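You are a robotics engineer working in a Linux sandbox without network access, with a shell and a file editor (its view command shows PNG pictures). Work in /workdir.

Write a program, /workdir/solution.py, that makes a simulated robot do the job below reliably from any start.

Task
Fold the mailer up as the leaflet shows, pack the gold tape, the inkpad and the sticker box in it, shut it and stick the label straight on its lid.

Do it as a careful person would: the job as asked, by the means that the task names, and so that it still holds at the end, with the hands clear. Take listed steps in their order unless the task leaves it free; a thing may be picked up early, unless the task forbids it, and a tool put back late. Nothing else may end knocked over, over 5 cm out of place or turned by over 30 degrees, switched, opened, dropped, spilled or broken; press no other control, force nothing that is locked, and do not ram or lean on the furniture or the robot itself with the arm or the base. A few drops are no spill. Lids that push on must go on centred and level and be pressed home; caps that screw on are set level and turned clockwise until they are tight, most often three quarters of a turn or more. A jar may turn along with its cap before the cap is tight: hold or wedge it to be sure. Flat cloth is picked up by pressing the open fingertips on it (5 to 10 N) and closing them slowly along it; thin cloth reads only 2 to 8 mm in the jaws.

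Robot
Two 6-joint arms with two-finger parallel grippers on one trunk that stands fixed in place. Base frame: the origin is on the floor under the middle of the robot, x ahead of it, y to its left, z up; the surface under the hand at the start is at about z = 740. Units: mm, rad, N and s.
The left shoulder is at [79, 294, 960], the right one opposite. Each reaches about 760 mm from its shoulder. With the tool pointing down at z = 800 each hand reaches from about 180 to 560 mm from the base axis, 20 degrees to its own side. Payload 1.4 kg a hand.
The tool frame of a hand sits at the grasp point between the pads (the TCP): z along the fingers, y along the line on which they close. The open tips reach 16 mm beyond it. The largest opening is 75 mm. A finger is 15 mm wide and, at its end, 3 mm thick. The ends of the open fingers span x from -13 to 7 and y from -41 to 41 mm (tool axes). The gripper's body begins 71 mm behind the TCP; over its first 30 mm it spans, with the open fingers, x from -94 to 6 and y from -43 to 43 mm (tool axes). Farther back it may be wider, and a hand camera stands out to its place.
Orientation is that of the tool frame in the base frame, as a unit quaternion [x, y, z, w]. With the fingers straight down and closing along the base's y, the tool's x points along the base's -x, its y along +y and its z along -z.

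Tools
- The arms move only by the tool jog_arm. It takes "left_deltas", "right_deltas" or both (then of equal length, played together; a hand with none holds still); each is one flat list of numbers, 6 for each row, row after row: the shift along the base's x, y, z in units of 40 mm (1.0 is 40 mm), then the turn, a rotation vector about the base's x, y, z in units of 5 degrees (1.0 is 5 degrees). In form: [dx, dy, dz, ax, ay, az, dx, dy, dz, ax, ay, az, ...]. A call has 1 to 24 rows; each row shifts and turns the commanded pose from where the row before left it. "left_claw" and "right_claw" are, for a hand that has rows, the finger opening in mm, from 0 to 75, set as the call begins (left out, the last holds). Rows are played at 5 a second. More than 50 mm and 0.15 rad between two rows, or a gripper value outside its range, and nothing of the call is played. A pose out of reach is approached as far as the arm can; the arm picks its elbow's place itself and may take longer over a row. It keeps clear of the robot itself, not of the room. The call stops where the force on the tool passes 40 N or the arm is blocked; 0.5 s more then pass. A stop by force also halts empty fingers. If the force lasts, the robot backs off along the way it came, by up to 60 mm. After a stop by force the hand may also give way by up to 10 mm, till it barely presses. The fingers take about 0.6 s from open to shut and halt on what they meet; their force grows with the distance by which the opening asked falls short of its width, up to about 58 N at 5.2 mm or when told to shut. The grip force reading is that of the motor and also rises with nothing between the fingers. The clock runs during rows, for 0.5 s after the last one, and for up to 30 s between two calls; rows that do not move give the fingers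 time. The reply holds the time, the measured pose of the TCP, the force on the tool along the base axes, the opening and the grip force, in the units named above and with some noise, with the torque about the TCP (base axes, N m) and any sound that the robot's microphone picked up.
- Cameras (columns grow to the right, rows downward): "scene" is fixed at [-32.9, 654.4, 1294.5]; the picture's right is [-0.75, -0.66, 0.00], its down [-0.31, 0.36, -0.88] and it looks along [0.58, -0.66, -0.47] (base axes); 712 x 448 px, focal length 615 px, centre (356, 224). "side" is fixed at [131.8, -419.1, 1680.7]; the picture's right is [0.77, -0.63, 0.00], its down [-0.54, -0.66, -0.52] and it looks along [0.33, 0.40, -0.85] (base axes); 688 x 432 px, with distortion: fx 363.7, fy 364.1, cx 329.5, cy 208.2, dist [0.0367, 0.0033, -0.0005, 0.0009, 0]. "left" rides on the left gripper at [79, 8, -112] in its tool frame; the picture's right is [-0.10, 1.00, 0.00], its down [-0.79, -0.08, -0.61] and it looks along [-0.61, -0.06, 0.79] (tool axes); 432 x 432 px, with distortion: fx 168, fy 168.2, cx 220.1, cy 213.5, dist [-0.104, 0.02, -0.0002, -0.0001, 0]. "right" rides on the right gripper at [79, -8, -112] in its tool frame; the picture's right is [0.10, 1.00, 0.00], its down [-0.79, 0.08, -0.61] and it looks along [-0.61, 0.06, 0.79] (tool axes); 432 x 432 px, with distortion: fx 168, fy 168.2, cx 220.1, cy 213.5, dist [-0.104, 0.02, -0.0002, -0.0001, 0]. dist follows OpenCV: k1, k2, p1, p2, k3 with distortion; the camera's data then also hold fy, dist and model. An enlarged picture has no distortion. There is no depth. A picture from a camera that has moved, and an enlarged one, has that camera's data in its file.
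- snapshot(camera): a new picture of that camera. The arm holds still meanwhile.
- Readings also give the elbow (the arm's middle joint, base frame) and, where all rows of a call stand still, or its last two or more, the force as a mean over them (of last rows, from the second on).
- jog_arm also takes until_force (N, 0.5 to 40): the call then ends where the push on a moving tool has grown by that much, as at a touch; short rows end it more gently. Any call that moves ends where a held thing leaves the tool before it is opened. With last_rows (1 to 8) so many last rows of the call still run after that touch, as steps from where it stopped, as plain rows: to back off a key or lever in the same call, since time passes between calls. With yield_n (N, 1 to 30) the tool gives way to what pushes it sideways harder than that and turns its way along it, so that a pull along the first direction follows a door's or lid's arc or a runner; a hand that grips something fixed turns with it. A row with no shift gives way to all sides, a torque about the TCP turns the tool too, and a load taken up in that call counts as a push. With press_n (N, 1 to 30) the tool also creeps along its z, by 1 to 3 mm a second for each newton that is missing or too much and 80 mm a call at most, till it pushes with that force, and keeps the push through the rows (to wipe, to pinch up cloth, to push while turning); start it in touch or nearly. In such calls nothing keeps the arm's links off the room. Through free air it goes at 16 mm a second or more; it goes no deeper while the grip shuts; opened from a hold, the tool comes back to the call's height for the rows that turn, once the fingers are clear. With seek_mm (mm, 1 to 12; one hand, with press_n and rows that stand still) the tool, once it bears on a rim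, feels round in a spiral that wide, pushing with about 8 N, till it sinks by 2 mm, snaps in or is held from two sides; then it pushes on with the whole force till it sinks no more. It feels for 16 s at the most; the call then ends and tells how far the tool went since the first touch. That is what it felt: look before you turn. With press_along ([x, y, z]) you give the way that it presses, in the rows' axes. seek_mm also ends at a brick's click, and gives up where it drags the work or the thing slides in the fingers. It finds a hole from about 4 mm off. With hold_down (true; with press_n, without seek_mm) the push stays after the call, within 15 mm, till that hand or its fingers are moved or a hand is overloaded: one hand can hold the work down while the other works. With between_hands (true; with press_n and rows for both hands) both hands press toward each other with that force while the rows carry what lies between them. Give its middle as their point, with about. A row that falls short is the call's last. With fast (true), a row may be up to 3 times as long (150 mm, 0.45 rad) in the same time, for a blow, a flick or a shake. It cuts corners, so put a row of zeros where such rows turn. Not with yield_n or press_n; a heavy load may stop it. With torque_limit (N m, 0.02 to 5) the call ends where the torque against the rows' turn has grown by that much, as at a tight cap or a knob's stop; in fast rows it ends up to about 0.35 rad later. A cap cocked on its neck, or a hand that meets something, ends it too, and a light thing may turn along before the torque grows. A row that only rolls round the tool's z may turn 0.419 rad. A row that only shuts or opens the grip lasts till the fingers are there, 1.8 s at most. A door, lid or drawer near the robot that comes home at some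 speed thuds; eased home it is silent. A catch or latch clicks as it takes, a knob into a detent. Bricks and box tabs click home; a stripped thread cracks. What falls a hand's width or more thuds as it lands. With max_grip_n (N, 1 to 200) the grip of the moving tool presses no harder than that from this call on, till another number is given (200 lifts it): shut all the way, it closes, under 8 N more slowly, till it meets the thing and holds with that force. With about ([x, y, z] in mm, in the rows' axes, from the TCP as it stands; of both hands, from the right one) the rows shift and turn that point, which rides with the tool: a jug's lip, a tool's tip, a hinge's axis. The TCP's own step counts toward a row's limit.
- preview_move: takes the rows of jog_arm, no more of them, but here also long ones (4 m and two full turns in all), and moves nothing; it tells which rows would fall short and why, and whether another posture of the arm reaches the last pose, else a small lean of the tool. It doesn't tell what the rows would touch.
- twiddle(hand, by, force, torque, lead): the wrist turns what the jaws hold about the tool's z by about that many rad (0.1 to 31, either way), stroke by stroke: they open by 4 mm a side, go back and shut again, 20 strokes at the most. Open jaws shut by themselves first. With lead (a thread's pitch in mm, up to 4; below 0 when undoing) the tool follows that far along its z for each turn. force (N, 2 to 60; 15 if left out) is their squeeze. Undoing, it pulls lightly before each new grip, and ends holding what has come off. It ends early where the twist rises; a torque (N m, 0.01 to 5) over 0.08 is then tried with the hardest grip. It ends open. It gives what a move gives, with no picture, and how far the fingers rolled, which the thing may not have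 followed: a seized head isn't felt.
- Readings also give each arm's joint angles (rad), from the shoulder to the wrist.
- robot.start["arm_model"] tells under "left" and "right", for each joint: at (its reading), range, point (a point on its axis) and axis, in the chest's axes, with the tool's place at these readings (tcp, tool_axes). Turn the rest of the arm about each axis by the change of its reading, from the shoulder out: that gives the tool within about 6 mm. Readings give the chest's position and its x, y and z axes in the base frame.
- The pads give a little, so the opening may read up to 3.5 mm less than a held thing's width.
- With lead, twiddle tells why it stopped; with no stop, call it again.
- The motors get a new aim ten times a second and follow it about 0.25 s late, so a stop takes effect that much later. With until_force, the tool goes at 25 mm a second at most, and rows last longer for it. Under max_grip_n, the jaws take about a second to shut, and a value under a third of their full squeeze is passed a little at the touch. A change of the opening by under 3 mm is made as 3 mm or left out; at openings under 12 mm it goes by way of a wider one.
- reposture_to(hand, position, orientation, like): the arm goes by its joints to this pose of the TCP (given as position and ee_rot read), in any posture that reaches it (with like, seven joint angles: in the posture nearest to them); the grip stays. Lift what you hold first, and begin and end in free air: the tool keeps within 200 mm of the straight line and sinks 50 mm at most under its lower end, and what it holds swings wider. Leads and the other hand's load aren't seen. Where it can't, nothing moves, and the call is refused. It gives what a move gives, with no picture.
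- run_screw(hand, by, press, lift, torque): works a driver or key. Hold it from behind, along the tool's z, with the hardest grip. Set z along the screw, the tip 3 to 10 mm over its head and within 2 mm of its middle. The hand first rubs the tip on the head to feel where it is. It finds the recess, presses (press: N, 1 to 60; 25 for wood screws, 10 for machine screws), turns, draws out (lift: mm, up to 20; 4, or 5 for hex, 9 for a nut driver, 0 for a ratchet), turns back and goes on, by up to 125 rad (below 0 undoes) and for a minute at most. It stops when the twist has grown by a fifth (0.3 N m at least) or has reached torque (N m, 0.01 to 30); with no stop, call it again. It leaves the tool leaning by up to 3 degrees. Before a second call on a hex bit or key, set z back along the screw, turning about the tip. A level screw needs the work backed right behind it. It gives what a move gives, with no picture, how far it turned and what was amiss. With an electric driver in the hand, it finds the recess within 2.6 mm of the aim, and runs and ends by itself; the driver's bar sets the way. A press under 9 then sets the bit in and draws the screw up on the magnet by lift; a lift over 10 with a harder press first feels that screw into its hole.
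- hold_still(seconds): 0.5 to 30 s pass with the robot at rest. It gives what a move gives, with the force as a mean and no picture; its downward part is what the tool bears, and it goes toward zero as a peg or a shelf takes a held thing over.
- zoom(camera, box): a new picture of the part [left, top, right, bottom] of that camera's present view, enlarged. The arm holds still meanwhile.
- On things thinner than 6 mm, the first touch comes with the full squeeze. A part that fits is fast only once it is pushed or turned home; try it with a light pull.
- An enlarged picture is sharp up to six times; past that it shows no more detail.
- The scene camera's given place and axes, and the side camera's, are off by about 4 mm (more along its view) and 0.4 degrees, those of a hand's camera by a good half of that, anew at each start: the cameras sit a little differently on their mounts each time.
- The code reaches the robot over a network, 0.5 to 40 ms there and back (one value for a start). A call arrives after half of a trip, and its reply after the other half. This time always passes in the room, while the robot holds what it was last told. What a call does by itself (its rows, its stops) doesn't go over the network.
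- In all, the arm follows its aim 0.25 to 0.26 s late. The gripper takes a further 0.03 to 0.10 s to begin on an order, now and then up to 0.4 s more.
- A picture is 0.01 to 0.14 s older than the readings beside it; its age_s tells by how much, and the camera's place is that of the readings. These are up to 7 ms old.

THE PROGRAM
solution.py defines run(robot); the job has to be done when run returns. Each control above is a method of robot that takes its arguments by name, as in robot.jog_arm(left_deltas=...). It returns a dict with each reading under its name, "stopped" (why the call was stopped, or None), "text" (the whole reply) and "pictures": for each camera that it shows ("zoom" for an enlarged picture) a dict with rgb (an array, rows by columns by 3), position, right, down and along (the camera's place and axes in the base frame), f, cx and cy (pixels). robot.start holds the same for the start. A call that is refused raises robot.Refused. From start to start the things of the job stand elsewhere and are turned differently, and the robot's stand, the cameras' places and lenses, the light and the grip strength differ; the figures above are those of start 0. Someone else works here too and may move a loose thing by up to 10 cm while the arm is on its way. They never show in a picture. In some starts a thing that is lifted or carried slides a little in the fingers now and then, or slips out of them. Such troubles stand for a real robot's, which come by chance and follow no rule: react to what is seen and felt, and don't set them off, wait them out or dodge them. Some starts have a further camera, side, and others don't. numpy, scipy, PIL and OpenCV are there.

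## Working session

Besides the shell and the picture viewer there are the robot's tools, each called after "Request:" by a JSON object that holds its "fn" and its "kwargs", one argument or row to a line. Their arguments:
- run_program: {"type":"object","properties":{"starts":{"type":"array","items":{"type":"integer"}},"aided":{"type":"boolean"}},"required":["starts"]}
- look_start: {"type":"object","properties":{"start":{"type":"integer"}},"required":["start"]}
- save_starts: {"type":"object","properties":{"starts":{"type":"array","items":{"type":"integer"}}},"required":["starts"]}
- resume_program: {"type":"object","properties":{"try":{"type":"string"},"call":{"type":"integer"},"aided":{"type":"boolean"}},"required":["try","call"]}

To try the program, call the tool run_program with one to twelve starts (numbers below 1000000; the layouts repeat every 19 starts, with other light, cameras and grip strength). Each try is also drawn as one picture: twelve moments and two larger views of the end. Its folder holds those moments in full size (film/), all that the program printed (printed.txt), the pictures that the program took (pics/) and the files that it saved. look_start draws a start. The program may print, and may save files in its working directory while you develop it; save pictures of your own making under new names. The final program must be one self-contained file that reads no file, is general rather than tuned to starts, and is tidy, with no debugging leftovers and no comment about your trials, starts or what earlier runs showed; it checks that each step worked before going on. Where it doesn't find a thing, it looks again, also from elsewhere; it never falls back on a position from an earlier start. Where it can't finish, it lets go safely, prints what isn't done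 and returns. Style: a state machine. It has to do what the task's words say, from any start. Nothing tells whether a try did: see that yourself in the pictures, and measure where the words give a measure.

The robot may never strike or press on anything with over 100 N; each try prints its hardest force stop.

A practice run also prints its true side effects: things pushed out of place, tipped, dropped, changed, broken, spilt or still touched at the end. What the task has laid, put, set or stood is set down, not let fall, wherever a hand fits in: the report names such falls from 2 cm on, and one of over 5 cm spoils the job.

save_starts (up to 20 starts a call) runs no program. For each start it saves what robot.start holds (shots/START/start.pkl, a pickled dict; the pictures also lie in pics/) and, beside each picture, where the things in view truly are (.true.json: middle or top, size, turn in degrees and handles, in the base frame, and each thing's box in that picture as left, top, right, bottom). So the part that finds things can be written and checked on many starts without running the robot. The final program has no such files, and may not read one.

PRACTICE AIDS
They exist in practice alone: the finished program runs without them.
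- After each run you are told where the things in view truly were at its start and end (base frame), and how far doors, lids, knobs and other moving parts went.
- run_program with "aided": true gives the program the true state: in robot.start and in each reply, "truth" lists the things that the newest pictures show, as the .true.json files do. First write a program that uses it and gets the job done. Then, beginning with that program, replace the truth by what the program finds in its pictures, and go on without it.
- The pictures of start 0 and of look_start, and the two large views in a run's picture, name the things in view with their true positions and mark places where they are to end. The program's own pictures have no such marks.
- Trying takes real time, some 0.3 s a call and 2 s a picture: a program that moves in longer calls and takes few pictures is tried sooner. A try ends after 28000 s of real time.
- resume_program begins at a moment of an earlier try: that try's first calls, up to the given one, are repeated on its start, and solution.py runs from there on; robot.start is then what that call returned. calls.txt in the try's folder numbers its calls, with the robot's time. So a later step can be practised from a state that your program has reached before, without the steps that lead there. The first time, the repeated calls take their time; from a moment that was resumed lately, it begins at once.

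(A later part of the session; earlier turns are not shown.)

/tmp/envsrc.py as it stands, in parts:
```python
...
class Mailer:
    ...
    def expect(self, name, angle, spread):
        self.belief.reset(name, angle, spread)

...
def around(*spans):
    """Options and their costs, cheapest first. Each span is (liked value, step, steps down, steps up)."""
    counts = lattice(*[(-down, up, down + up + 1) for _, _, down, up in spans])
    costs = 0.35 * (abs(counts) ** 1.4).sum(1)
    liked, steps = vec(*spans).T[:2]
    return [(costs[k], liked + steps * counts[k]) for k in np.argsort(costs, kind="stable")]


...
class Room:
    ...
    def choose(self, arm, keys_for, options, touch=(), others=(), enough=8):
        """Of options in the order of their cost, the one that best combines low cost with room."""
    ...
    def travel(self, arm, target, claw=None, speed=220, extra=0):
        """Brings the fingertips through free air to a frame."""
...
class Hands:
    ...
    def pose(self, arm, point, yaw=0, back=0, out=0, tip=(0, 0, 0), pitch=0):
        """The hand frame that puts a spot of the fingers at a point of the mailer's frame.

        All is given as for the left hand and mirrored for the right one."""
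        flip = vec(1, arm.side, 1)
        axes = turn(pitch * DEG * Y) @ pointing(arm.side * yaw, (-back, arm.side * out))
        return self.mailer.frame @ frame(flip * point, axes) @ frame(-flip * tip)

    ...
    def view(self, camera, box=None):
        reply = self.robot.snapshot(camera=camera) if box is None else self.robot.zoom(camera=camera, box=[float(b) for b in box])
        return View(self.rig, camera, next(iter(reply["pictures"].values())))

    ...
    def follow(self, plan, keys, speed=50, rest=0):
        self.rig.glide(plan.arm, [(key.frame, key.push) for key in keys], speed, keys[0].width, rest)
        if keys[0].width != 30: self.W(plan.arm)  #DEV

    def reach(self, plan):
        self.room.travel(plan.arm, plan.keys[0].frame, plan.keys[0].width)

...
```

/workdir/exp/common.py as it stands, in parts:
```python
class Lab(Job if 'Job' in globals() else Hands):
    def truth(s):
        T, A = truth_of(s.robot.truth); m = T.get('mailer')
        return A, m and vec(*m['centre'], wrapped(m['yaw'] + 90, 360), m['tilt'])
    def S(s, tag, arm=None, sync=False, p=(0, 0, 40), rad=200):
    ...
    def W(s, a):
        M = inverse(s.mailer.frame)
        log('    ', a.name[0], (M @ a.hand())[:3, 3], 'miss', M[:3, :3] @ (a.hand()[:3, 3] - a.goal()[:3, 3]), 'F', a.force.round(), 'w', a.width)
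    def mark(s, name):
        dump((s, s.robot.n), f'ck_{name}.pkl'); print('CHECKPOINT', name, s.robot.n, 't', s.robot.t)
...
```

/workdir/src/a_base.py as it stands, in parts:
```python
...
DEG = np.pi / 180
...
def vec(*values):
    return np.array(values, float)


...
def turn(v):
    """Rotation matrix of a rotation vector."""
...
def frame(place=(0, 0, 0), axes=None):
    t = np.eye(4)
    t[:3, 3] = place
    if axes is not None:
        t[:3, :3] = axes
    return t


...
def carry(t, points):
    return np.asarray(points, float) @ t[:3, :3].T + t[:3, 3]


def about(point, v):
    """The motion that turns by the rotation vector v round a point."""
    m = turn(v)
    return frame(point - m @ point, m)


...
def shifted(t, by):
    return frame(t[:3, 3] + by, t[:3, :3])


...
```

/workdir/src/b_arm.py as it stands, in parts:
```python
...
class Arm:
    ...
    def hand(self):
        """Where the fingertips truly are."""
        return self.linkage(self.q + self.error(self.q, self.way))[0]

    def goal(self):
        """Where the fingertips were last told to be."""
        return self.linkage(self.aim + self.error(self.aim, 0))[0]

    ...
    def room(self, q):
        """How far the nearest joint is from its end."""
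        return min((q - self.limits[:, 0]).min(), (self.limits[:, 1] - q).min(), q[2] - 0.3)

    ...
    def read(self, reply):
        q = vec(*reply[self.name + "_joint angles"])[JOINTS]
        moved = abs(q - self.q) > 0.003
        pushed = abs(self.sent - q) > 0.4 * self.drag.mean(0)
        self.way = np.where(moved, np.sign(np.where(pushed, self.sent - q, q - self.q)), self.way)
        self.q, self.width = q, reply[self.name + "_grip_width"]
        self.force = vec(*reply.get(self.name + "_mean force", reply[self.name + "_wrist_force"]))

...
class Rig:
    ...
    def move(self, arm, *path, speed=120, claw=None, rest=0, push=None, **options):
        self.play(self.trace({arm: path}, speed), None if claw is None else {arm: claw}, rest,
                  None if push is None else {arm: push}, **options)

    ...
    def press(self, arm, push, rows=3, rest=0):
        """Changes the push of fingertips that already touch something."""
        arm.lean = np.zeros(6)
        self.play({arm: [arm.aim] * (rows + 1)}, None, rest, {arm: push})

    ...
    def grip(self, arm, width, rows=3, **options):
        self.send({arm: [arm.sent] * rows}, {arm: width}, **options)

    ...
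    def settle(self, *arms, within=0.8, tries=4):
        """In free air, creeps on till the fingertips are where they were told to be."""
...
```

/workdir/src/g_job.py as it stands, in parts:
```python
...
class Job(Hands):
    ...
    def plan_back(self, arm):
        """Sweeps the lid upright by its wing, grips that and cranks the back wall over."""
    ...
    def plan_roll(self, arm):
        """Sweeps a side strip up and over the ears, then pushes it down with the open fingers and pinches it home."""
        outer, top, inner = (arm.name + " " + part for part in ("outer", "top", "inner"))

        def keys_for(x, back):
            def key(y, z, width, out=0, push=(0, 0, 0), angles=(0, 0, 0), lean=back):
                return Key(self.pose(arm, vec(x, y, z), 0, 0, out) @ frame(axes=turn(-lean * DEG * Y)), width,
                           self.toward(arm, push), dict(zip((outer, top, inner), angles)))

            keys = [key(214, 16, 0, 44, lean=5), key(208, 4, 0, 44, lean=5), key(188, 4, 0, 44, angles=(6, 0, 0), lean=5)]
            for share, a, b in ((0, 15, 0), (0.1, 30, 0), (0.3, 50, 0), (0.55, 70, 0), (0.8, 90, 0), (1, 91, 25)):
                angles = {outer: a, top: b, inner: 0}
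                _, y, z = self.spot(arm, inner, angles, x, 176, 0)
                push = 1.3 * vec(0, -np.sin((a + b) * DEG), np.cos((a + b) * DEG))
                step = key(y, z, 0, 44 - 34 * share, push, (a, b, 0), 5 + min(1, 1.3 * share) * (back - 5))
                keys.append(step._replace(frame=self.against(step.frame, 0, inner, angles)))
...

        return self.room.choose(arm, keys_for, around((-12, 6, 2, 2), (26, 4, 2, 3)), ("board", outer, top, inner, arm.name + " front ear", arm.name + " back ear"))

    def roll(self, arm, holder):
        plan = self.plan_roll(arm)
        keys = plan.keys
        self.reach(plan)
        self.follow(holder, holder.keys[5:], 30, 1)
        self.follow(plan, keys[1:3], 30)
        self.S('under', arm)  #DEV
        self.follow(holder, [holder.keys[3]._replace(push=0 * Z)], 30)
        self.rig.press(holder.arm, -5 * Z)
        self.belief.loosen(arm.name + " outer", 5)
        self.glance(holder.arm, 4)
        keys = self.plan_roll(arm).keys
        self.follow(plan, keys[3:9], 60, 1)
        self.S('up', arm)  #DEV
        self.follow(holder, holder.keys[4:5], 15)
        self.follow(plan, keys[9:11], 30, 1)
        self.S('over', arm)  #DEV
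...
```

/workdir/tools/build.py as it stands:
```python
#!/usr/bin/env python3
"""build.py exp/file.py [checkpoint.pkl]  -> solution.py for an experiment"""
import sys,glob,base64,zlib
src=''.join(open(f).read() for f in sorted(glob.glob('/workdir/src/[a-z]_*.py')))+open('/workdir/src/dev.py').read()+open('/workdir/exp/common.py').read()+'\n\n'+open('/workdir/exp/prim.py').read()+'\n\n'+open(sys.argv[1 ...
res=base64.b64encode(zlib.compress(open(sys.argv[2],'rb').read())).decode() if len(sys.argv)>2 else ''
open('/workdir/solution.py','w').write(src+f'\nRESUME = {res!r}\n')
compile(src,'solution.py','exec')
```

```bash
cd /workdir
python3 - <<'E'
p='src/g_job.py';s=open(p).read()
a=s.index("            return keys + [key(84, 76, 48");b=s.index("        return self.room.choose(arm, keys_for, around((-12, 6")
s=s[:a]+'''            return keys + [key(86, 73, 36, 15, (0, 0, -0.5), (88, 45, 15)), key(85, 50, 36, 20, (0, 0, -1.5), (88, 65, 25)),
                           key(83, 43, 22, 20, (0, 0, -4), (90, 88, 25)), key(84, 30, 22, 5, (0, 0, -4), (90, 90, 55)),
                           key(84, 16, 22, 0, (0, 0, -1), (90, 90, 70)), key(87.6, 15, 5, 0, (0, 0, 0), (90, 90, 90))]

'''+s[b:]
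a=s.index("        self.follow(plan, keys[11:13]")
s=s[:a]+'''        self.keys = keys; self.mark('over')  #DEV
'''
open(p,'w').write(s)
E
cat > exp/e1.py <<'E'
def experiment(s, rig, L, R):
    s.S('start', R, sync=True); s.mailer.expect('back', 70, 1)
    p = s.plan_back(L); s.reach(p); s.follow(p, p.keys[1:6], 70, 5)
    s.follow(p, p.keys[1::-1], 40); s.S('released', R, sync=True)
    s.roll(L, s.h)
    for key in s.keys[11:]:
        s.follow(p, [key], 25, 2); s.S('k', L)
    s.mark('pinched')
    if not rig.clicks:
        t = s.keys[-1].frame
        rig.move(L, shifted(t, 22 * Z), claw=16, speed=40); s.S('raised', L)
        rig.grip(L, 0, 8, max_grip_n=6); s.S('clamp', L); s.W(L)
        for f in (8, 14, 20):
            rig.press(L, -f * Z, rest=1); s.W(L); s.S('slide', L)
            if rig.clicks: break
        rig.press(L, 0 * Z)
    rig.grip(L, 30, 5); s.S('end', L)
E
tools/build.py exp/e1.py runs/046_start3/ck_ears.pkl && tools/dry.py 3
```

```text
plan l [25,172] room 3 joints 10
plan l [-12,22] room 8 work 14
plan l [-12,22] room 8 work 14
dry done 43 s; cpu 1
```

Request:
{"fn": "resume_program", "kwargs": {
  "try": "046_start3",
  "call": 114,
  "aided": true
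}}

```text
start 3: the program ran to its end; ended at 259 s after 38 calls; force stops 0; side effects: swap box front is still touched; swap box left inner is still touched; picture: runs/052_start3/film.png
truly, at the start (base frame, mm): mailer middle [411.0, 23.0, 753.0], turned -89.0 degrees; gold tape middle [512.0, 368.0, 760.0], turned -58.0 degrees; mailer inside top [415.0, 23.0, 755.0], turned -89.0 degrees; inkpad middle [635.0, 299.0, 760.0], turned -61.0 degrees; sticker box middle [556.0, 181.0, 760.0], turned 89.0 degrees; label middle [520.0, -266.0, 827.0], turned -89.0 degrees; mailer right front ear middle [337.0, -88.0, 753.0], turned to -0.0 degrees (shut 90.0, open 0.0); mailer front wall middle [334.0, 21.0, 753.0], turned to 0.0 degrees (shut 90.0, open 0.0); mailer right outer wall middle [413.0, -94.0, 753.0], turned to 0.0 degrees (shut 90.0, open 0.0); mailer right wall top middle [413.0, -123.0, 753.0], turned to -0.0 degrees (shut 90.0, open 0.0); mailer right inner wall middle [414.0, -151.0, 753.0], turned to -0.0 degrees (shut 90.0, open 0.0); mailer left front ear middle [334.0, 131.0, 753.0], turned to -0.0 degrees (shut 90.0, open 0.0); mailer right back ear middle [488.0, -86.0, 753.0], turned to 0.0 degrees (shut 90.0, open 0.0); mailer back wall middle [488.0, 24.0, 753.0], turned to -0.0 degrees (shut 90.0, open 0.0); blue project board middle [484.0, 24.0, 746.0], turned -89.0 degrees; mailer left outer wall middle [409.0, 139.0, 753.0], turned to 0.0 degrees (shut 90.0, open 0.0)
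truly, at the end (base frame, mm): mailer middle [406.0, 22.0, 754.0], turned -88.0 degrees; gold tape middle [512.0, 368.0, 760.0], turned -58.0 degrees; mailer inside top [410.0, 22.0, 755.0], turned -88.0 degrees; inkpad middle [635.0, 299.0, 760.0], turned -61.0 degrees; sticker box middle [556.0, 181.0, 760.0], turned 89.0 degrees; label middle [520.0, -266.0, 827.0], turned -89.0 degrees; mailer left front ear middle [374.0, 109.0, 777.0], turned to 89.4 degrees (shut 90.0, open 0.0); mailer left inner wall middle [403.0, 100.0, 786.0], turned to 106.8 degrees (shut 90.0, open 0.0); mailer left outer wall middle [403.0, 113.0, 779.0], turned to 89.0 degrees (shut 90.0, open 0.0); mailer left wall top middle [403.0, 111.0, 807.0], turned to 53.7 degrees (shut 90.0, open 0.0); mailer right front ear middle [358.0, -89.0, 778.0], turned to -1.1 degrees (shut 90.0, open 0.0); mailer left back ear middle [436.0, 111.0, 781.0], turned to 89.2 degrees (shut 90.0, open 0.0); mailer front wall middle [355.0, 20.0, 779.0], turned to 91.7 degrees (shut 90.0, open 0.0); mailer right outer wall middle [410.0, -94.0, 754.0], turned to 0.4 degrees (shut 90.0, open 0.0); mailer right wall top middle [411.0, -123.0, 754.0], turned to 0.0 degrees (shut 90.0, open 0.0); mailer left lid wing middle [471.0, 122.0, 854.0], turned to 0.9 degrees (shut 90.0, open 0.0)
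truly, parts that move: mailer right front ear turns from 90 (shut) to 0 (open) degrees: -0 at the start, -1.1 to -0 on the way, -1.1 at the end; mailer front wall turns from 90 (shut) to 0 (open) degrees: 0 at the start, 0 to 91.8 on the way, 91.7 at the end; mailer right outer wall turns from 90 (shut) to 0 (open) degrees: 0 at the start, 0 to 0.4 on the way, 0.4 at the end; mailer right wall top turns from 90 (shut) to 0 (open) degrees: -0 at the start, -0 to -0 on the way, 0 at the end; mailer right inner wall turns from 90 (shut) to 0 (open) degrees: -0 at the start, -0 to -0 on the way, -0 at the end; mailer left front ear turns from 90 (shut) to 0 (open) degrees: -0 at the start, -0 to 90 on the way, 89.4 at the end; mailer right back ear turns from 90 (shut) to 0 (open) degrees: 0 at the start, -1.1 to 0 on the way, -1.1 at the end; mailer back wall turns from 90 (shut) to 0 (open) degrees: -0 at the start, -0 to 80.6 on the way, 80.6 at the end
#115 start front=84 LFE=74 LBE=87 [406,26,753,2,0]
plan l [25,172] room 3 joints 10
     l [11.5,100.7,119.8] miss [1.6,0.7,-0.8] F [3,-0,0] w 75.0
     l [75.8,146.7,127.7] miss [1.6,1.7,-1.4] F [3,-1,1] w 75.0
#119 released front=84 back=81 LBE=87 [406,26,753,2,0]
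plan l [-12,22] room 8 work 14
     r [-47.2,-56,55.2] miss [4.2,1.8,2.6] F [-1,1,-2] w 2.6
     l [-12.7,192.5,2.4] miss [-0.7,4.5,-1.6] F [1,3,-0] w 0.0
#123 under front=73 LFE=74 [410,27,766,2,14]
     r [-53.8,-59.8,32.9] miss [1.2,-2,0.1] F [1,-2,0] w 2.6
#126 saw right (49, 136) front=84 LFE=74 LO=6 LT=3(0) LI=2 err [2.2,0.2,-0.7]
plan l [-12,22] room 8 work 14
     l [-12.2,76,87] miss [-0.2,-3.2,1.9] F [-2,2,0] w 0.0
#128 up front=84 LFE=90 LBE=90 LO=90 LT=17 LI=6 [409,18,753,0,0]
     r [-52.1,-61.6,30.4] miss [0.5,-5.1,-2.6] F [-2,-3,7] w 2.6
     l [-9.9,79.7,55.9] miss [2.1,-5.3,5.9] F [0,0,5] w 36.0
#131 over front=92 LFE=90 LBE=94 LO=90 LT=59 LI=19 [409,18,753,0,0]
CHECKPOINT over 131 t 241.1
     l [-10.6,77.7,50.3] miss [1.4,-5.3,7.3] F [-1,1,10] w 22.8
#133 k front=92 LFE=89 LBE=95 LO=89 LT=72 LI=25 [409,18,753,0,0]
     l [-8.7,77,33.9] miss [3.3,-7,3.9] F [-1,1,6] w 21.8
#135 k front=92 LFE=90 LBE=93 LO=90 LT=66 LI=84 [409,18,753,0,0]
     l [-7.7,76.9,21.4] miss [4.4,-7.1,5.4] F [-2,1,4] w 21.8
#137 k front=92 LFE=89 LBE=90 LO=89 LT=64 LI=96 [409,18,753,0,0]
     l [-8.5,83.3,20.3] miss [3.5,-4.3,5.3] F [1,-2,3] w 8.8
#139 k front=92 LFE=90 LBE=90 LO=90 LT=64 LI=116 [409,18,753,0,0]
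CHECKPOINT pinched 139 t 247.5
#141 raised front=92 LFE=90 LBE=89 LO=90 LT=53 LI=112 [407,20,754,1,0]
#143 clamp front=92 LFE=90 LBE=90 LO=90 LT=55 LI=121 [407,20,754,1,0]
     l [-13.6,84.4,32.6] miss [-1.6,-3.2,-4.4] F [-0,-1,0] w 10.0
     l [-16.1,85,30.5] miss [-4.1,-2.6,-6.5] F [1,-2,1] w 10.0
#145 slide front=92 LFE=90 LBE=90 LO=90 LT=56 LI=121 [406,21,754,2,0]
     l [-17.5,86.1,28.9] miss [-5.5,-1.5,-8.1] F [3,-2,4] w 10.0
#147 slide front=92 LFE=90 LBE=90 LO=90 LT=57 LI=120 [406,21,753,2,0]
     l [-26.1,86.8,19] miss [-14.1,-0.8,-18] F [4,-5,6] w 10.4
#149 slide front=92 LFE=90 LBE=90 LO=90 LT=58 LI=120 [405,22,753,2,0]
#152 end front=92 LFE=89 LBE=89 LO=89 LT=54 LI=107 [406,22,754,2,0]
```

```bash
cd /workdir
cat > exp/e1.py <<'E'
def experiment(s, rig, L, R):
    s.S('start', R, sync=True)
    rig.move(L, shifted(L.goal(), 8 * Z), push=0 * Z, speed=20); s.S('eased', L)
    rig.press(R, 0 * Z); rig.grip(R, 30, 4); rig.move(R, R.goal() @ frame(-60 * Z)); s.S('free', R, sync=True)
    P = lambda x, y, z: s.pose(R, vec(x, y, z), -90, 0, 30)
    s.room.travel(R, P(50, 150, 125), 75); rig.move(R, P(50, 102, 118), P(12, 102, 118), speed=50, rest=2); s.S('pushed', R); s.S('pushed', L)
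    for key in s.keys[11:]:
        s.follow(s.h._replace(arm=L), [key], 25, 2); s.S('k', L)
    s.S('k', R)
    s.mark('pinched')
    rig.move(R, P(50, 102, 118), P(50, 150, 125))
    rig.grip(L, 50, 5); s.S('end', L); s.S('end', R)
E
tools/build.py exp/e1.py runs/052_start3/ck_over.pkl && tools/dry.py 3
```

```text
dry done 20 s; cpu 0
```

Request:
{"fn": "resume_program", "kwargs": {
  "try": "052_start3",
  "call": 131,
  "aided": true
}}

```text
start 3: the program ran to its end; ended at 263 s after 24 calls; force stops 0; side effects: swap box left inner is still touched; picture: runs/053_start3/film.png
truly, at the start (base frame, mm): mailer middle [411.0, 23.0, 753.0], turned -89.0 degrees; gold tape middle [512.0, 368.0, 760.0], turned -58.0 degrees; mailer inside top [415.0, 23.0, 755.0], turned -89.0 degrees; inkpad middle [635.0, 299.0, 760.0], turned -61.0 degrees; sticker box middle [556.0, 181.0, 760.0], turned 89.0 degrees; label middle [520.0, -266.0, 827.0], turned -89.0 degrees; mailer right front ear middle [337.0, -88.0, 753.0], turned to -0.0 degrees (shut 90.0, open 0.0); mailer front wall middle [334.0, 21.0, 753.0], turned to 0.0 degrees (shut 90.0, open 0.0); mailer right outer wall middle [413.0, -94.0, 753.0], turned to 0.0 degrees (shut 90.0, open 0.0); mailer right wall top middle [413.0, -123.0, 753.0], turned to -0.0 degrees (shut 90.0, open 0.0); mailer right inner wall middle [414.0, -151.0, 753.0], turned to -0.0 degrees (shut 90.0, open 0.0); mailer left front ear middle [334.0, 131.0, 753.0], turned to -0.0 degrees (shut 90.0, open 0.0); mailer right back ear middle [488.0, -86.0, 753.0], turned to 0.0 degrees (shut 90.0, open 0.0); mailer back wall middle [488.0, 24.0, 753.0], turned to -0.0 degrees (shut 90.0, open 0.0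); blue project board middle [484.0, 24.0, 746.0], turned -89.0 degrees; mailer left outer wall middle [409.0, 139.0, 753.0], turned to 0.0 degrees (shut 90.0, open 0.0)
truly, at the end (base frame, mm): mailer middle [410.0, 18.0, 753.0], turned -91.0 degrees; gold tape middle [512.0, 368.0, 760.0], turned -58.0 degrees; mailer inside top [414.0, 18.0, 755.0], turned -91.0 degrees; inkpad middle [635.0, 299.0, 760.0], turned -61.0 degrees; sticker box middle [556.0, 181.0, 760.0], turned 89.0 degrees; label middle [520.0, -266.0, 827.0], turned -89.0 degrees; mailer left front ear middle [379.0, 106.0, 780.0], turned to 88.8 degrees (shut 90.0, open 0.0); mailer left outer wall middle [412.0, 110.0, 779.0], turned to 86.8 degrees (shut 90.0, open 0.0); mailer left inner wall middle [411.0, 91.0, 787.0], turned to 79.2 degrees (shut 90.0, open 0.0); mailer left wall top middle [411.0, 108.0, 806.0], turned to 67.7 degrees (shut 90.0, open 0.0); mailer left back ear middle [444.0, 105.0, 780.0], turned to 88.8 degrees (shut 90.0, open 0.0); mailer right lid wing middle [470.0, -81.0, 855.0], turned to 0.3 degrees (shut 90.0, open 0.0); mailer front wall middle [355.0, 19.0, 779.0], turned to 83.2 degrees (shut 90.0, open 0.0); mailer left lid wing middle [474.0, 114.0, 855.0], turned to 0.9 degrees (shut 90.0, open 0.0); mailer back wall middle [464.0, 17.0, 779.0], turned to 83.2 degrees (shut 90.0, open 0.0); mailer right back ear middle [462.0, -93.0, 777.0], turned to -1.0 degrees (shut 90.0, open 0.0)
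truly, parts that move: mailer right front ear turns from 90 (shut) to 0 (open) degrees: -0 at the start, -1.1 to -0 on the way, -1.1 at the end; mailer front wall turns from 90 (shut) to 0 (open) degrees: 0 at the start, 0 to 91.8 on the way, 83.2 at the end; mailer right outer wall turns from 90 (shut) to 0 (open) degrees: 0 at the start, 0 to 0.4 on the way, 0.4 at the end; mailer right wall top turns from 90 (shut) to 0 (open) degrees: -0 at the start, -0 to -0 on the way, 0 at the end; mailer right inner wall turns from 90 (shut) to 0 (open) degrees: -0 at the start, -0 to -0 on the way, -0 at the end; mailer left front ear turns from 90 (shut) to 0 (open) degrees: -0 at the start, -0 to 90 on the way, 88.8 at the end; mailer right back ear turns from 90 (shut) to 0 (open) degrees: 0 at the start, -1.1 to 0 on the way, -1 at the end; mailer back wall turns from 90 (shut) to 0 (open) degrees: -0 at the start, -0 to 89.2 on the way, 83.2 at the end
#132 start front=92 LFE=90 LBE=94 LO=90 LT=59 LI=19 [409,18,753,0,0]
#134 eased front=92 LFE=90 LBE=93 LO=90 LT=52 LI=13 [409,18,753,0,0]
#138 free front=85 LFE=90 LBE=93 LO=90 LT=51 LI=13 [409,18,753,0,0]
#141 pushed front=84 LFE=90 LBE=90 LO=90 LT=49 LI=12 [409,16,753,-1,0]
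#142 pushed front=84 LFE=90 LBE=90 LO=90 LT=49 LI=12 [409,16,753,-1,0]
     l [-10.1,81.8,47.4] miss [2.2,-6.3,4.4] F [0,0,8] w 22.2
#144 k front=83 back=89 LFE=90 LBE=90 LO=90 LT=87 LI=18 [409,16,753,-1,0]
     l [-10.1,81.2,32.3] miss [2.1,-8,2.3] F [-1,1,5] w 22.4
#146 k front=84 back=89 LFE=90 LBE=90 LO=90 LT=93 LI=55 [408,17,753,-1,0]
     l [-9.9,82.7,20.2] miss [2.4,-6.5,4.2] F [-2,1,4] w 22.4
#148 k front=85 back=88 LFE=90 LBE=90 LO=90 LT=95 LI=64 [408,19,753,-1,0]
     l [-7.7,83.9,20.8] miss [4.6,-8.8,5.8] F [1,-2,2] w 8.6
#150 k front=84 back=89 LFE=90 LBE=90 LO=90 LT=71 LI=109 [410,12,757,-1,2]
#151 k front=84 back=89 LFE=90 LBE=90 LO=90 LT=71 LI=109 [410,12,757,-1,2]
CHECKPOINT pinched 151 t 258.9
#154 end front=83 back=83 LFE=89 LBE=89 LO=87 LT=68 LI=79 [410,18,753,-1,0]
#155 end front=83 back=83 LFE=89 LBE=89 LO=87 LT=68 LI=79 [410,18,753,-1,0]
```

```bash
cd /workdir && cat > exp/e1.py <<'E'
def experiment(s, rig, L, R):
    def T(tag):
        s.view('left'); A, m = s.truth(); o, t, i = (A['left ' + k] * DEG for k in ('outer', 'top', 'inner'))
        print('#%d' % s.robot.n, tag, L.width, vec(o, t, i) / DEG, 'end y %.1f z %.1f' % (90.9 - 51 * np.sin(o) - 6.6 * np.sin(o + t) - 49 * np.sin(o + t + i), 1.5 + 51 * np.cos(o) + 6.6 * np.cos(o + t) + 49 * np.cos(o + t + i)), 'tipz %.0f' % (L.hand()[2, 3] - 752), L.force[2])
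    def P(y, z, out, x=-10): return s.pose(L, vec(x, y, z), 0, 0, out) @ frame(axes=turn(-22 * DEG * Y))
    s.S('start', R, sync=True)
    rig.move(L, shifted(L.goal(), 8 * Z), push=0 * Z, speed=20)
    rig.press(R, 0 * Z); rig.grip(R, 30, 4); rig.move(R, R.goal() @ frame(-60 * Z)); s.S('free', R, sync=True)
    Q = lambda x, y, z: s.pose(R, vec(x, y, z), -90, 0, 30)
    s.room.travel(R, Q(50, 150, 125), 75); rig.move(R, Q(50, 102, 118), Q(10, 102, 118), speed=50, rest=2)
    s.follow(s.h._replace(arm=L), s.keys[11:13], 25, 2); T('fork')
    s.mark('forked')
    for w, z in ((19, 27), (16, 23), (13, 19), (10, 15), (0, 15)):
        rig.move(L, P(92.4 - max(w, 9.6) / 2, z, 0), speed=10, claw=w, rest=2, push=-5 * Z); T('w')
        if rig.clicks: break
    if not rig.clicks:
        rig.move(L, P(86, 35, 0), claw=16, speed=40, push=0 * Z); T('raised')
        rig.grip(L, 0, 8, max_grip_n=8); T('clamp')
        for f in (12, 20, 26):
            rig.press(L, -f * Z, rest=1); T('slide')
            if rig.clicks: break
    rig.press(L, 0 * Z)
    rig.move(R, Q(50, 102, 118), Q(50, 150, 125))
    rig.grip(L, 50, 5); T('end'); s.S('end', R)
E
tools/build.py exp/e1.py runs/052_start3/ck_over.pkl
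```

```text
(no output)
```

Request:
{"fn": "resume_program", "kwargs": {
  "try": "052_start3",
  "call": 131,
  "aided": true
}}

```text
start 3: the program ran to its end; ended at 278 s after 37 calls; force stops 0; side effects: none; picture: runs/054_start3/film.png
truly, at the start (base frame, mm): mailer middle [411.0, 23.0, 753.0], turned -89.0 degrees; gold tape middle [512.0, 368.0, 760.0], turned -58.0 degrees; mailer inside top [415.0, 23.0, 755.0], turned -89.0 degrees; inkpad middle [635.0, 299.0, 760.0], turned -61.0 degrees; sticker box middle [556.0, 181.0, 760.0], turned 89.0 degrees; label middle [520.0, -266.0, 827.0], turned -89.0 degrees; mailer right front ear middle [337.0, -88.0, 753.0], turned to -0.0 degrees (shut 90.0, open 0.0); mailer front wall middle [334.0, 21.0, 753.0], turned to 0.0 degrees (shut 90.0, open 0.0); mailer right outer wall middle [413.0, -94.0, 753.0], turned to 0.0 degrees (shut 90.0, open 0.0); mailer right wall top middle [413.0, -123.0, 753.0], turned to -0.0 degrees (shut 90.0, open 0.0); mailer right inner wall middle [414.0, -151.0, 753.0], turned to -0.0 degrees (shut 90.0, open 0.0); mailer left front ear middle [334.0, 131.0, 753.0], turned to -0.0 degrees (shut 90.0, open 0.0); mailer right back ear middle [488.0, -86.0, 753.0], turned to 0.0 degrees (shut 90.0, open 0.0); mailer back wall middle [488.0, 24.0, 753.0], turned to -0.0 degrees (shut 90.0, open 0.0); blue project board middle [484.0, 24.0, 746.0], turned -89.0 degrees; mailer left outer wall middle [409.0, 139.0, 753.0], turned to 0.0 degrees (shut 90.0, open 0.0)
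truly, at the end (base frame, mm): mailer middle [396.0, 24.0, 753.0], turned -90.0 degrees; gold tape middle [512.0, 368.0, 760.0], turned -58.0 degrees; mailer inside top [400.0, 24.0, 755.0], turned -90.0 degrees; inkpad middle [635.0, 299.0, 760.0], turned -61.0 degrees; sticker box middle [556.0, 181.0, 760.0], turned 89.0 degrees; label middle [520.0, -266.0, 827.0], turned -89.0 degrees; mailer left front ear middle [364.0, 112.0, 780.0], turned to 89.4 degrees (shut 90.0, open 0.0); mailer left inner wall middle [397.0, 108.0, 781.0], turned to 102.2 degrees (shut 90.0, open 0.0); mailer left outer wall middle [397.0, 115.0, 779.0], turned to 89.5 degrees (shut 90.0, open 0.0); mailer left wall top middle [397.0, 112.0, 805.0], turned to 76.8 degrees (shut 90.0, open 0.0); mailer left back ear middle [429.0, 112.0, 780.0], turned to 89.4 degrees (shut 90.0, open 0.0); mailer right lid wing middle [461.0, -74.0, 855.0], turned to 1.2 degrees (shut 90.0, open 0.0); mailer front wall middle [342.0, 24.0, 779.0], turned to 82.6 degrees (shut 90.0, open 0.0); mailer left lid wing middle [461.0, 122.0, 855.0], turned to 0.9 degrees (shut 90.0, open 0.0); mailer back wall middle [451.0, 24.0, 779.0], turned to 82.2 degrees (shut 90.0, open 0.0); mailer right back ear middle [451.0, -86.0, 777.0], turned to -1.0 degrees (shut 90.0, open 0.0)
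truly, parts that move: mailer right front ear turns from 90 (shut) to 0 (open) degrees: -0 at the start, -1.1 to -0 on the way, -1.1 at the end; mailer front wall turns from 90 (shut) to 0 (open) degrees: 0 at the start, 0 to 91.8 on the way, 82.6 at the end; mailer right outer wall turns from 90 (shut) to 0 (open) degrees: 0 at the start, 0 to 0.4 on the way, 0.4 at the end; mailer right wall top turns from 90 (shut) to 0 (open) degrees: -0 at the start, -0 to -0 on the way, 0 at the end; mailer right inner wall turns from 90 (shut) to 0 (open) degrees: -0 at the start, -0 to -0 on the way, -0 at the end; mailer left front ear turns from 90 (shut) to 0 (open) degrees: -0 at the start, -0 to 90 on the way, 89.4 at the end; mailer right back ear turns from 90 (shut) to 0 (open) degrees: 0 at the start, -1.1 to 0 on the way, -1 at the end; mailer back wall turns from 90 (shut) to 0 (open) degrees: -0 at the start, -0 to 88.7 on the way, 82.2 at the end
#132 start front=92 LFE=90 LBE=94 LO=90 LT=59 LI=19 [409,18,753,0,0]
#137 free front=85 LFE=90 LBE=93 LO=90 LT=51 LI=13 [409,18,753,0,0]
     l [-10,80.6,31.7] miss [2.2,-8.5,1.7] F [-1,1,4] w 22.4
#141 fork 22.4 [90.  91.9 57.4] end y 82.3 z -30.1 tipz 32 4.18
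CHECKPOINT forked 141 t 255.1
#143 w 19.6 [88.8 93.3 67.8] end y 86.2 z -20.9 tipz 25 5.02
#145 w 17.6 [90.5 84.3 78.6] end y 86.3 z -19.5 tipz 24 12.18
#147 w 15.6 [90.5 77.9 88.6] end y 86.3 z -16.4 tipz 23 16.73
   ! 148 stopped in row 2 (left hand): the held thing left the tool; the commanded pose is now the measured one
   ! 149 stopped in row 2 (left hand): the held thing left the tool; the commanded pose is now the measured one
#151 w 10.4 [ 89.8  70.3 108.2] end y 86.6 z -6.0 tipz 15 5.34
#153 w 8.4 [ 89.9  71.  109.1] end y 86.7 z -4.6 tipz 15 7.45
#155 raised 15.6 [89.1 73.3 98.3] end y 86.3 z -11.9 tipz 33 -2.7
#157 clamp 12.4 [ 89.5  70.9 104.4] end y 86.5 z -8.7 tipz 33 -0.07
#159 slide 9.6 [ 90.4  70.7 109.3] end y 86.8 z -4.8 tipz 17 1.2
#161 slide 9.6 [ 90.4  72.2 108. ] end y 86.9 z -4.6 tipz 13 7.4
#163 slide 10.0 [ 90.4  77.  103.4] end y 87.5 z -4.6 tipz 10 10.5
#167 end 50.2 [ 89.5  76.8 102.2] end y 87.3 z -5.7 tipz 22 -1.66
#168 end front=83 back=82 LFE=89 LBE=89 LO=90 LT=77 LI=102 [396,24,753,0,0]
```

```bash
cd /workdir
cat > exp/e1.py <<'E'
def experiment(s, rig, L, R):
    def T(tag):
        s.view('left'); A, m = s.truth(); o, t, i = (A['left ' + k] * DEG for k in ('outer', 'top', 'inner'))
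        print('#%d' % s.robot.n, tag, L.width, vec(o, t, i) / DEG, 'end y %.1f z %.1f' % (90.9 + 51 * np.cos(o) + 6.6 * np.cos(o + t) + 49 * np.cos(o + t + i), 1.5 + 51 * np.sin(o) + 6.6 * np.sin(o + t) + 49 * np.sin(o + t + i)), 'tipz %.0f roll %.0f' % (L.hand()[2, 3] - 752, L.hand()[2, 1] / DEG), L.force[2], m)
    def P(y, z, out, x=-10): return s.pose(L, vec(x, y, z), 0, 0, out) @ frame(axes=turn(-22 * DEG * Y))
    Q = lambda x, y, z: s.pose(R, vec(x, y, z), -90, 0, 30)
    s.S('start', R, sync=True)
    rig.move(L, P(87.6, 33, 0), speed=10, claw=0, rest=4, push=0 * Z, max_grip_n=25); T('clamp')
    t = L.goal()
    for a in (6, 12, 18):
        rig.move(L, about(carry(s.mailer.frame, [0, 90, 52]), a * DEG * X) @ t, speed=40, rest=1, push=-6 * Z); T('roll')
    rig.move(L, about(carry(s.mailer.frame, [0, 90, 52]), 10 * DEG * X) @ t, speed=40, claw=40, rest=2, push=0 * Z, max_grip_n=200); T('open')
    rig.move(L, P(87.6, 70, 0, 0)); rig.grip(L, 0); rig.move(L, P(87.6, 59, 0, 0)); s.S('over', L, sync=True)
    rig.move(L, P(87, 58, 0, 0)); rig.settle(L); rig.move(L, P(87, 53, 0, 0), speed=15)
    for f in (8, 15, 22):
        rig.press(L, -f * Z, rest=1); T('seat')
    rig.press(L, 0 * Z); rig.move(L, P(87.6, 80, 0, 0)); T('off')
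    rig.move(R, Q(50, 102, 118), Q(50, 150, 125)); s.S('end', R)
E
tools/build.py exp/e1.py runs/054_start3/ck_forked.pkl
```

```text
(no output)
```

Request:
{"fn": "resume_program", "kwargs": {
  "try": "054_start3",
  "call": 141,
  "aided": true
}}

```text
start 3: the program ran to its end; ended at 282 s after 32 calls; force stops 0; side effects: swap box left inner is still touched; picture: runs/055_start3/film.png
truly, at the start (base frame, mm): mailer middle [411.0, 23.0, 753.0], turned -89.0 degrees; gold tape middle [512.0, 368.0, 760.0], turned -58.0 degrees; mailer inside top [415.0, 23.0, 755.0], turned -89.0 degrees; inkpad middle [635.0, 299.0, 760.0], turned -61.0 degrees; sticker box middle [556.0, 181.0, 760.0], turned 89.0 degrees; label middle [520.0, -266.0, 827.0], turned -89.0 degrees; mailer right front ear middle [337.0, -88.0, 753.0], turned to -0.0 degrees (shut 90.0, open 0.0); mailer front wall middle [334.0, 21.0, 753.0], turned to 0.0 degrees (shut 90.0, open 0.0); mailer right outer wall middle [413.0, -94.0, 753.0], turned to 0.0 degrees (shut 90.0, open 0.0); mailer right wall top middle [413.0, -123.0, 753.0], turned to -0.0 degrees (shut 90.0, open 0.0); mailer right inner wall middle [414.0, -151.0, 753.0], turned to -0.0 degrees (shut 90.0, open 0.0); mailer left front ear middle [334.0, 131.0, 753.0], turned to -0.0 degrees (shut 90.0, open 0.0); mailer right back ear middle [488.0, -86.0, 753.0], turned to 0.0 degrees (shut 90.0, open 0.0); mailer back wall middle [488.0, 24.0, 753.0], turned to -0.0 degrees (shut 90.0, open 0.0); blue project board middle [484.0, 24.0, 746.0], turned -89.0 degrees; mailer left outer wall middle [409.0, 139.0, 753.0], turned to 0.0 degrees (shut 90.0, open 0.0)
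truly, at the end (base frame, mm): mailer middle [414.0, 24.0, 753.0], turned -96.0 degrees; gold tape middle [512.0, 368.0, 760.0], turned -58.0 degrees; mailer inside top [418.0, 23.0, 755.0], turned -96.0 degrees; inkpad middle [635.0, 299.0, 760.0], turned -61.0 degrees; sticker box middle [556.0, 181.0, 760.0], turned 89.0 degrees; label middle [520.0, -266.0, 827.0], turned -89.0 degrees; mailer left inner wall middle [426.0, 129.0, 811.0], turned to 43.2 degrees (shut 90.0, open 0.0); mailer left front ear middle [390.0, 120.0, 781.0], turned to 75.6 degrees (shut 90.0, open 0.0); mailer left wall top middle [428.0, 149.0, 793.0], turned to 55.4 degrees (shut 90.0, open 0.0); mailer right lid wing middle [470.0, -81.0, 854.0], turned to 1.5 degrees (shut 90.0, open 0.0); mailer left outer wall middle [426.0, 132.0, 772.0], turned to 44.7 degrees (shut 90.0, open 0.0); mailer left back ear middle [457.0, 108.0, 781.0], turned to 87.1 degrees (shut 90.0, open 0.0); mailer left lid wing middle [492.0, 114.0, 854.0], turned to 0.9 degrees (shut 90.0, open 0.0); mailer front wall middle [359.0, 30.0, 778.0], turned to 79.8 degrees (shut 90.0, open 0.0); mailer lid middle [481.0, 16.0, 853.0], turned to 0.9 degrees (shut 90.0, open 0.0); mailer right back ear middle [458.0, -91.0, 777.0], turned to -1.0 degrees (shut 90.0, open 0.0)
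truly, parts that move: mailer right front ear turns from 90 (shut) to 0 (open) degrees: -0 at the start, -1.1 to -0 on the way, -1.1 at the end; mailer front wall turns from 90 (shut) to 0 (open) degrees: 0 at the start, 0 to 91.8 on the way, 79.8 at the end; mailer right outer wall turns from 90 (shut) to 0 (open) degrees: 0 at the start, 0 to 0.4 on the way, 0.4 at the end; mailer right wall top turns from 90 (shut) to 0 (open) degrees: -0 at the start, -0 to -0 on the way, 0 at the end; mailer right inner wall turns from 90 (shut) to 0 (open) degrees: -0 at the start, -0 to -0 on the way, -0 at the end; mailer left front ear turns from 90 (shut) to 0 (open) degrees: -0 at the start, -0 to 93.1 on the way, 75.6 at the end; mailer right back ear turns from 90 (shut) to 0 (open) degrees: 0 at the start, -1.1 to 0 on the way, -1 at the end; mailer back wall turns from 90 (shut) to 0 (open) degrees: -0 at the start, -0 to 88.7 on the way, 84 at the end
#142 start front=84 back=89 LFE=90 LBE=90 LO=90 LT=92 LI=57 [408,17,753,-1,0]
#144 clamp 16.2 [88.8 93.6 67.5] end y 68.5 z 6.2 tipz 37 roll -2 1.86 [409.  15. 756.  -2.   2.]
#146 roll 16.6 [90.5 87.9 73.3] end y 68.5 z 6.2 tipz 31 roll 2 5.5 [409.  15. 753.  -2.   0.]
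#148 roll 18.8 [90.7 87.1 74.1] end y 68.5 z 6.2 tipz 32 roll 8 6.5 [408.  14. 754.  -2.   0.]
#150 roll 21.2 [90.7 87.  74.3] end y 68.5 z 6.2 tipz 34 roll 13 7.8 [408.  14. 755.  -2.   1.]
#152 open 40.4 [87.6 82.2 61.9] end y 56.2 z 15.2 tipz 30 roll 10 -0.98 [407.  30. 755.  -6.   1.]
#156 over front=80 LFE=74 LBE=87 LO=41 LT=67 LI=52 [414,23,753,-3,0]
#164 seat 0.0 [42.2 63.5 55.3] end y 80.6 z 58.1 tipz 60 roll -1 10.3 [415.  24. 753.  -6.   0.]
#166 seat 0.0 [42.6 59.4 60. ] end y 80.5 z 57.6 tipz 58 roll -1 15.9 [415.  24. 753.  -6.   0.]
#168 seat 0.0 [42.9 55.9 63.9] end y 80.5 z 57.3 tipz 54 roll -1 22.2 [415.  24. 753.  -6.   0.]
#171 off 0.0 [44.9 55.9 43.6] end y 85.9 z 72.5 tipz 76 roll -1 -1.4 [414.  24. 753.  -6.   0.]
#173 end front=80 LFE=76 LBE=87 LO=45 LT=55 LI=43 [414,24,753,-6,0]
```

```bash
cd /workdir && python3 - <<'E'
p='exp/e1.py';s=open(p).read()
a=s.index("    rig.move(L, P(87.6, 33");b=s.index("    rig.move(L, P(87.6, 70")
s=s[:a]+'''    rig.move(L, P(86, 12, 0), speed=30, claw=30, push=0 * Z); T('deep')
    rig.move(L, P(89, 13, 0), speed=10, claw=0, rest=3); T('shut')
    t = L.goal()
    for a in (0, 7, 13, 18):
        rig.move(L, about(carry(s.mailer.frame, [0, 90, 52]), a * DEG * X) @ t, speed=40, rest=1, push=-10 * Z, max_grip_n=22); T('roll')
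    rig.grip(L, 34, 3, max_grip_n=200); T('open')
    rig.move(L, P(87.6, 30, 0), speed=60, push=0 * Z)
'''+s[b:]
open(p,'w').write(s)
E
tools/build.py exp/e1.py runs/054_start3/ck_forked.pkl
```

```text
(no output)
```

Request:
{"fn": "resume_program", "kwargs": {
  "try": "054_start3",
  "call": 141,
  "aided": true
}}

```text
start 3: the program ran to its end; ended at 285 s after 37 calls; force stops 0; side effects: none; picture: runs/056_start3/film.png
truly, at the start (base frame, mm): mailer middle [411.0, 23.0, 753.0], turned -89.0 degrees; gold tape middle [512.0, 368.0, 760.0], turned -58.0 degrees; mailer inside top [415.0, 23.0, 755.0], turned -89.0 degrees; inkpad middle [635.0, 299.0, 760.0], turned -61.0 degrees; sticker box middle [556.0, 181.0, 760.0], turned 89.0 degrees; label middle [520.0, -266.0, 827.0], turned -89.0 degrees; mailer right front ear middle [337.0, -88.0, 753.0], turned to -0.0 degrees (shut 90.0, open 0.0); mailer front wall middle [334.0, 21.0, 753.0], turned to 0.0 degrees (shut 90.0, open 0.0); mailer right outer wall middle [413.0, -94.0, 753.0], turned to 0.0 degrees (shut 90.0, open 0.0); mailer right wall top middle [413.0, -123.0, 753.0], turned to -0.0 degrees (shut 90.0, open 0.0); mailer right inner wall middle [414.0, -151.0, 753.0], turned to -0.0 degrees (shut 90.0, open 0.0); mailer left front ear middle [334.0, 131.0, 753.0], turned to -0.0 degrees (shut 90.0, open 0.0); mailer right back ear middle [488.0, -86.0, 753.0], turned to 0.0 degrees (shut 90.0, open 0.0); mailer back wall middle [488.0, 24.0, 753.0], turned to -0.0 degrees (shut 90.0, open 0.0); blue project board middle [484.0, 24.0, 746.0], turned -89.0 degrees; mailer left outer wall middle [409.0, 139.0, 753.0], turned to 0.0 degrees (shut 90.0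, open 0.0)
truly, at the end (base frame, mm): mailer middle [410.0, 28.0, 754.0], turned -97.0 degrees; gold tape middle [512.0, 368.0, 760.0], turned -58.0 degrees; mailer inside top [414.0, 27.0, 755.0], turned -97.0 degrees; inkpad middle [635.0, 299.0, 760.0], turned -61.0 degrees; sticker box middle [556.0, 181.0, 760.0], turned 89.0 degrees; label middle [520.0, -266.0, 827.0], turned -89.0 degrees; mailer left wall top middle [420.0, 115.0, 804.0], turned to 95.0 degrees (shut 90.0, open 0.0); mailer left inner wall middle [420.0, 111.0, 779.0], turned to 84.2 degrees (shut 90.0, open 0.0); mailer left outer wall middle [421.0, 118.0, 779.0], turned to 89.4 degrees (shut 90.0, open 0.0); mailer left front ear middle [391.0, 118.0, 778.0], turned to 89.4 degrees (shut 90.0, open 0.0); mailer right lid wing middle [454.0, -76.0, 855.0], turned to 1.3 degrees (shut 90.0, open 0.0); mailer left lid wing middle [477.0, 118.0, 855.0], turned to 0.7 degrees (shut 90.0, open 0.0); mailer lid middle [465.0, 21.0, 854.0], turned to -1.3 degrees (shut 90.0, open 0.0); mailer front wall middle [358.0, 34.0, 779.0], turned to 88.3 degrees (shut 90.0, open 0.0); mailer right back ear middle [450.0, -87.0, 778.0], turned to -1.0 degrees (shut 90.0, open 0.0); mailer back wall middle [462.0, 22.0, 779.0], turned to 88.4 degrees (shut 90.0, open 0.0)
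truly, parts that move: mailer right front ear turns from 90 (shut) to 0 (open) degrees: -0 at the start, -1.1 to -0 on the way, -1.1 at the end; mailer front wall turns from 90 (shut) to 0 (open) degrees: 0 at the start, 0 to 88.3 on the way, 88.3 at the end; mailer right outer wall turns from 90 (shut) to 0 (open) degrees: 0 at the start, 0 to 0 on the way, 0 at the end; mailer right wall top turns from 90 (shut) to 0 (open) degrees: -0 at the start, -0 to -0 on the way, -0 at the end; mailer right inner wall turns from 90 (shut) to 0 (open) degrees: -0 at the start, -0 to -0 on the way, -0 at the end; mailer left front ear turns from 90 (shut) to 0 (open) degrees: -0 at the start, -0 to 90 on the way, 89.4 at the end; mailer right back ear turns from 90 (shut) to 0 (open) degrees: 0 at the start, -1.1 to 0 on the way, -1 at the end; mailer back wall turns from 90 (shut) to 0 (open) degrees: -0 at the start, -0 to 88.7 on the way, 88.4 at the end
#142 start front=84 back=89 LFE=90 LO=90 LT=92 LI=57 [408,17,753,-1,0]
#144 deep 30.4 [88.5 92.4 61.3] end y 62.8 z 9.0 tipz 14 roll -1 3.9 [404.  24. 753.  -2.   0.]
#146 shut 8.6 [ 90.   69.6 110.5] end y 84.8 z 5.8 tipz 15 roll -1 1.07 [406.  14. 755.  -2.   1.]
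#148 roll 8.6 [ 90.   69.7 110.4] end y 84.8 z 5.8 tipz 14 roll -1 7.2 [406.  14. 755.  -2.   1.]
#150 roll 9.4 [ 90.5  73.1 107.1] end y 84.7 z 5.4 tipz 12 roll 4 10.6 [406.  14. 753.  -2.   0.]
   ! 151 heard: click
#152 roll 12.4 [ 90.5  80.2 100.3] end y 84.8 z 4.6 tipz 12 roll 8 10.9 [406.  13. 753.  -2.   0.]
#154 roll 15.6 [90.5 82.6 97.9] end y 84.8 z 4.3 tipz 12 roll 13 12.1 [406.  13. 753.  -2.   0.]
#156 open 33.6 [89.5 82.1 97. ] end y 83.6 z 4.5 tipz 9 roll 15 8.27 [406.  13. 753.  -2.   0.]
#161 over front=88 back=88 LFE=89 LO=90 LT=82 LI=97 [408,25,754,-5,0]
#169 seat 0.0 [89.5 82.1 97.1] end y 83.7 z 4.5 tipz 56 roll -0 7.8 [410.  27. 753.  -7.   0.]
#171 seat 0.0 [89.4 91.2 88.1] end y 83.7 z 3.4 tipz 53 roll -1 12.5 [410.  27. 753.  -7.   0.]
#173 seat 0.0 [89.5 95.  84.1] end y 83.6 z 3.0 tipz 49 roll -0 19.2 [410.  27. 753.  -7.   0.]
#176 off 0.0 [89.4 95.  84.2] end y 83.7 z 3.0 tipz 77 roll -0 -1.5 [410.  28. 754.  -7.   0.]
#178 end front=88 back=88 LFE=89 LO=89 LT=95 LI=84 [410,28,754,-7,0]
```

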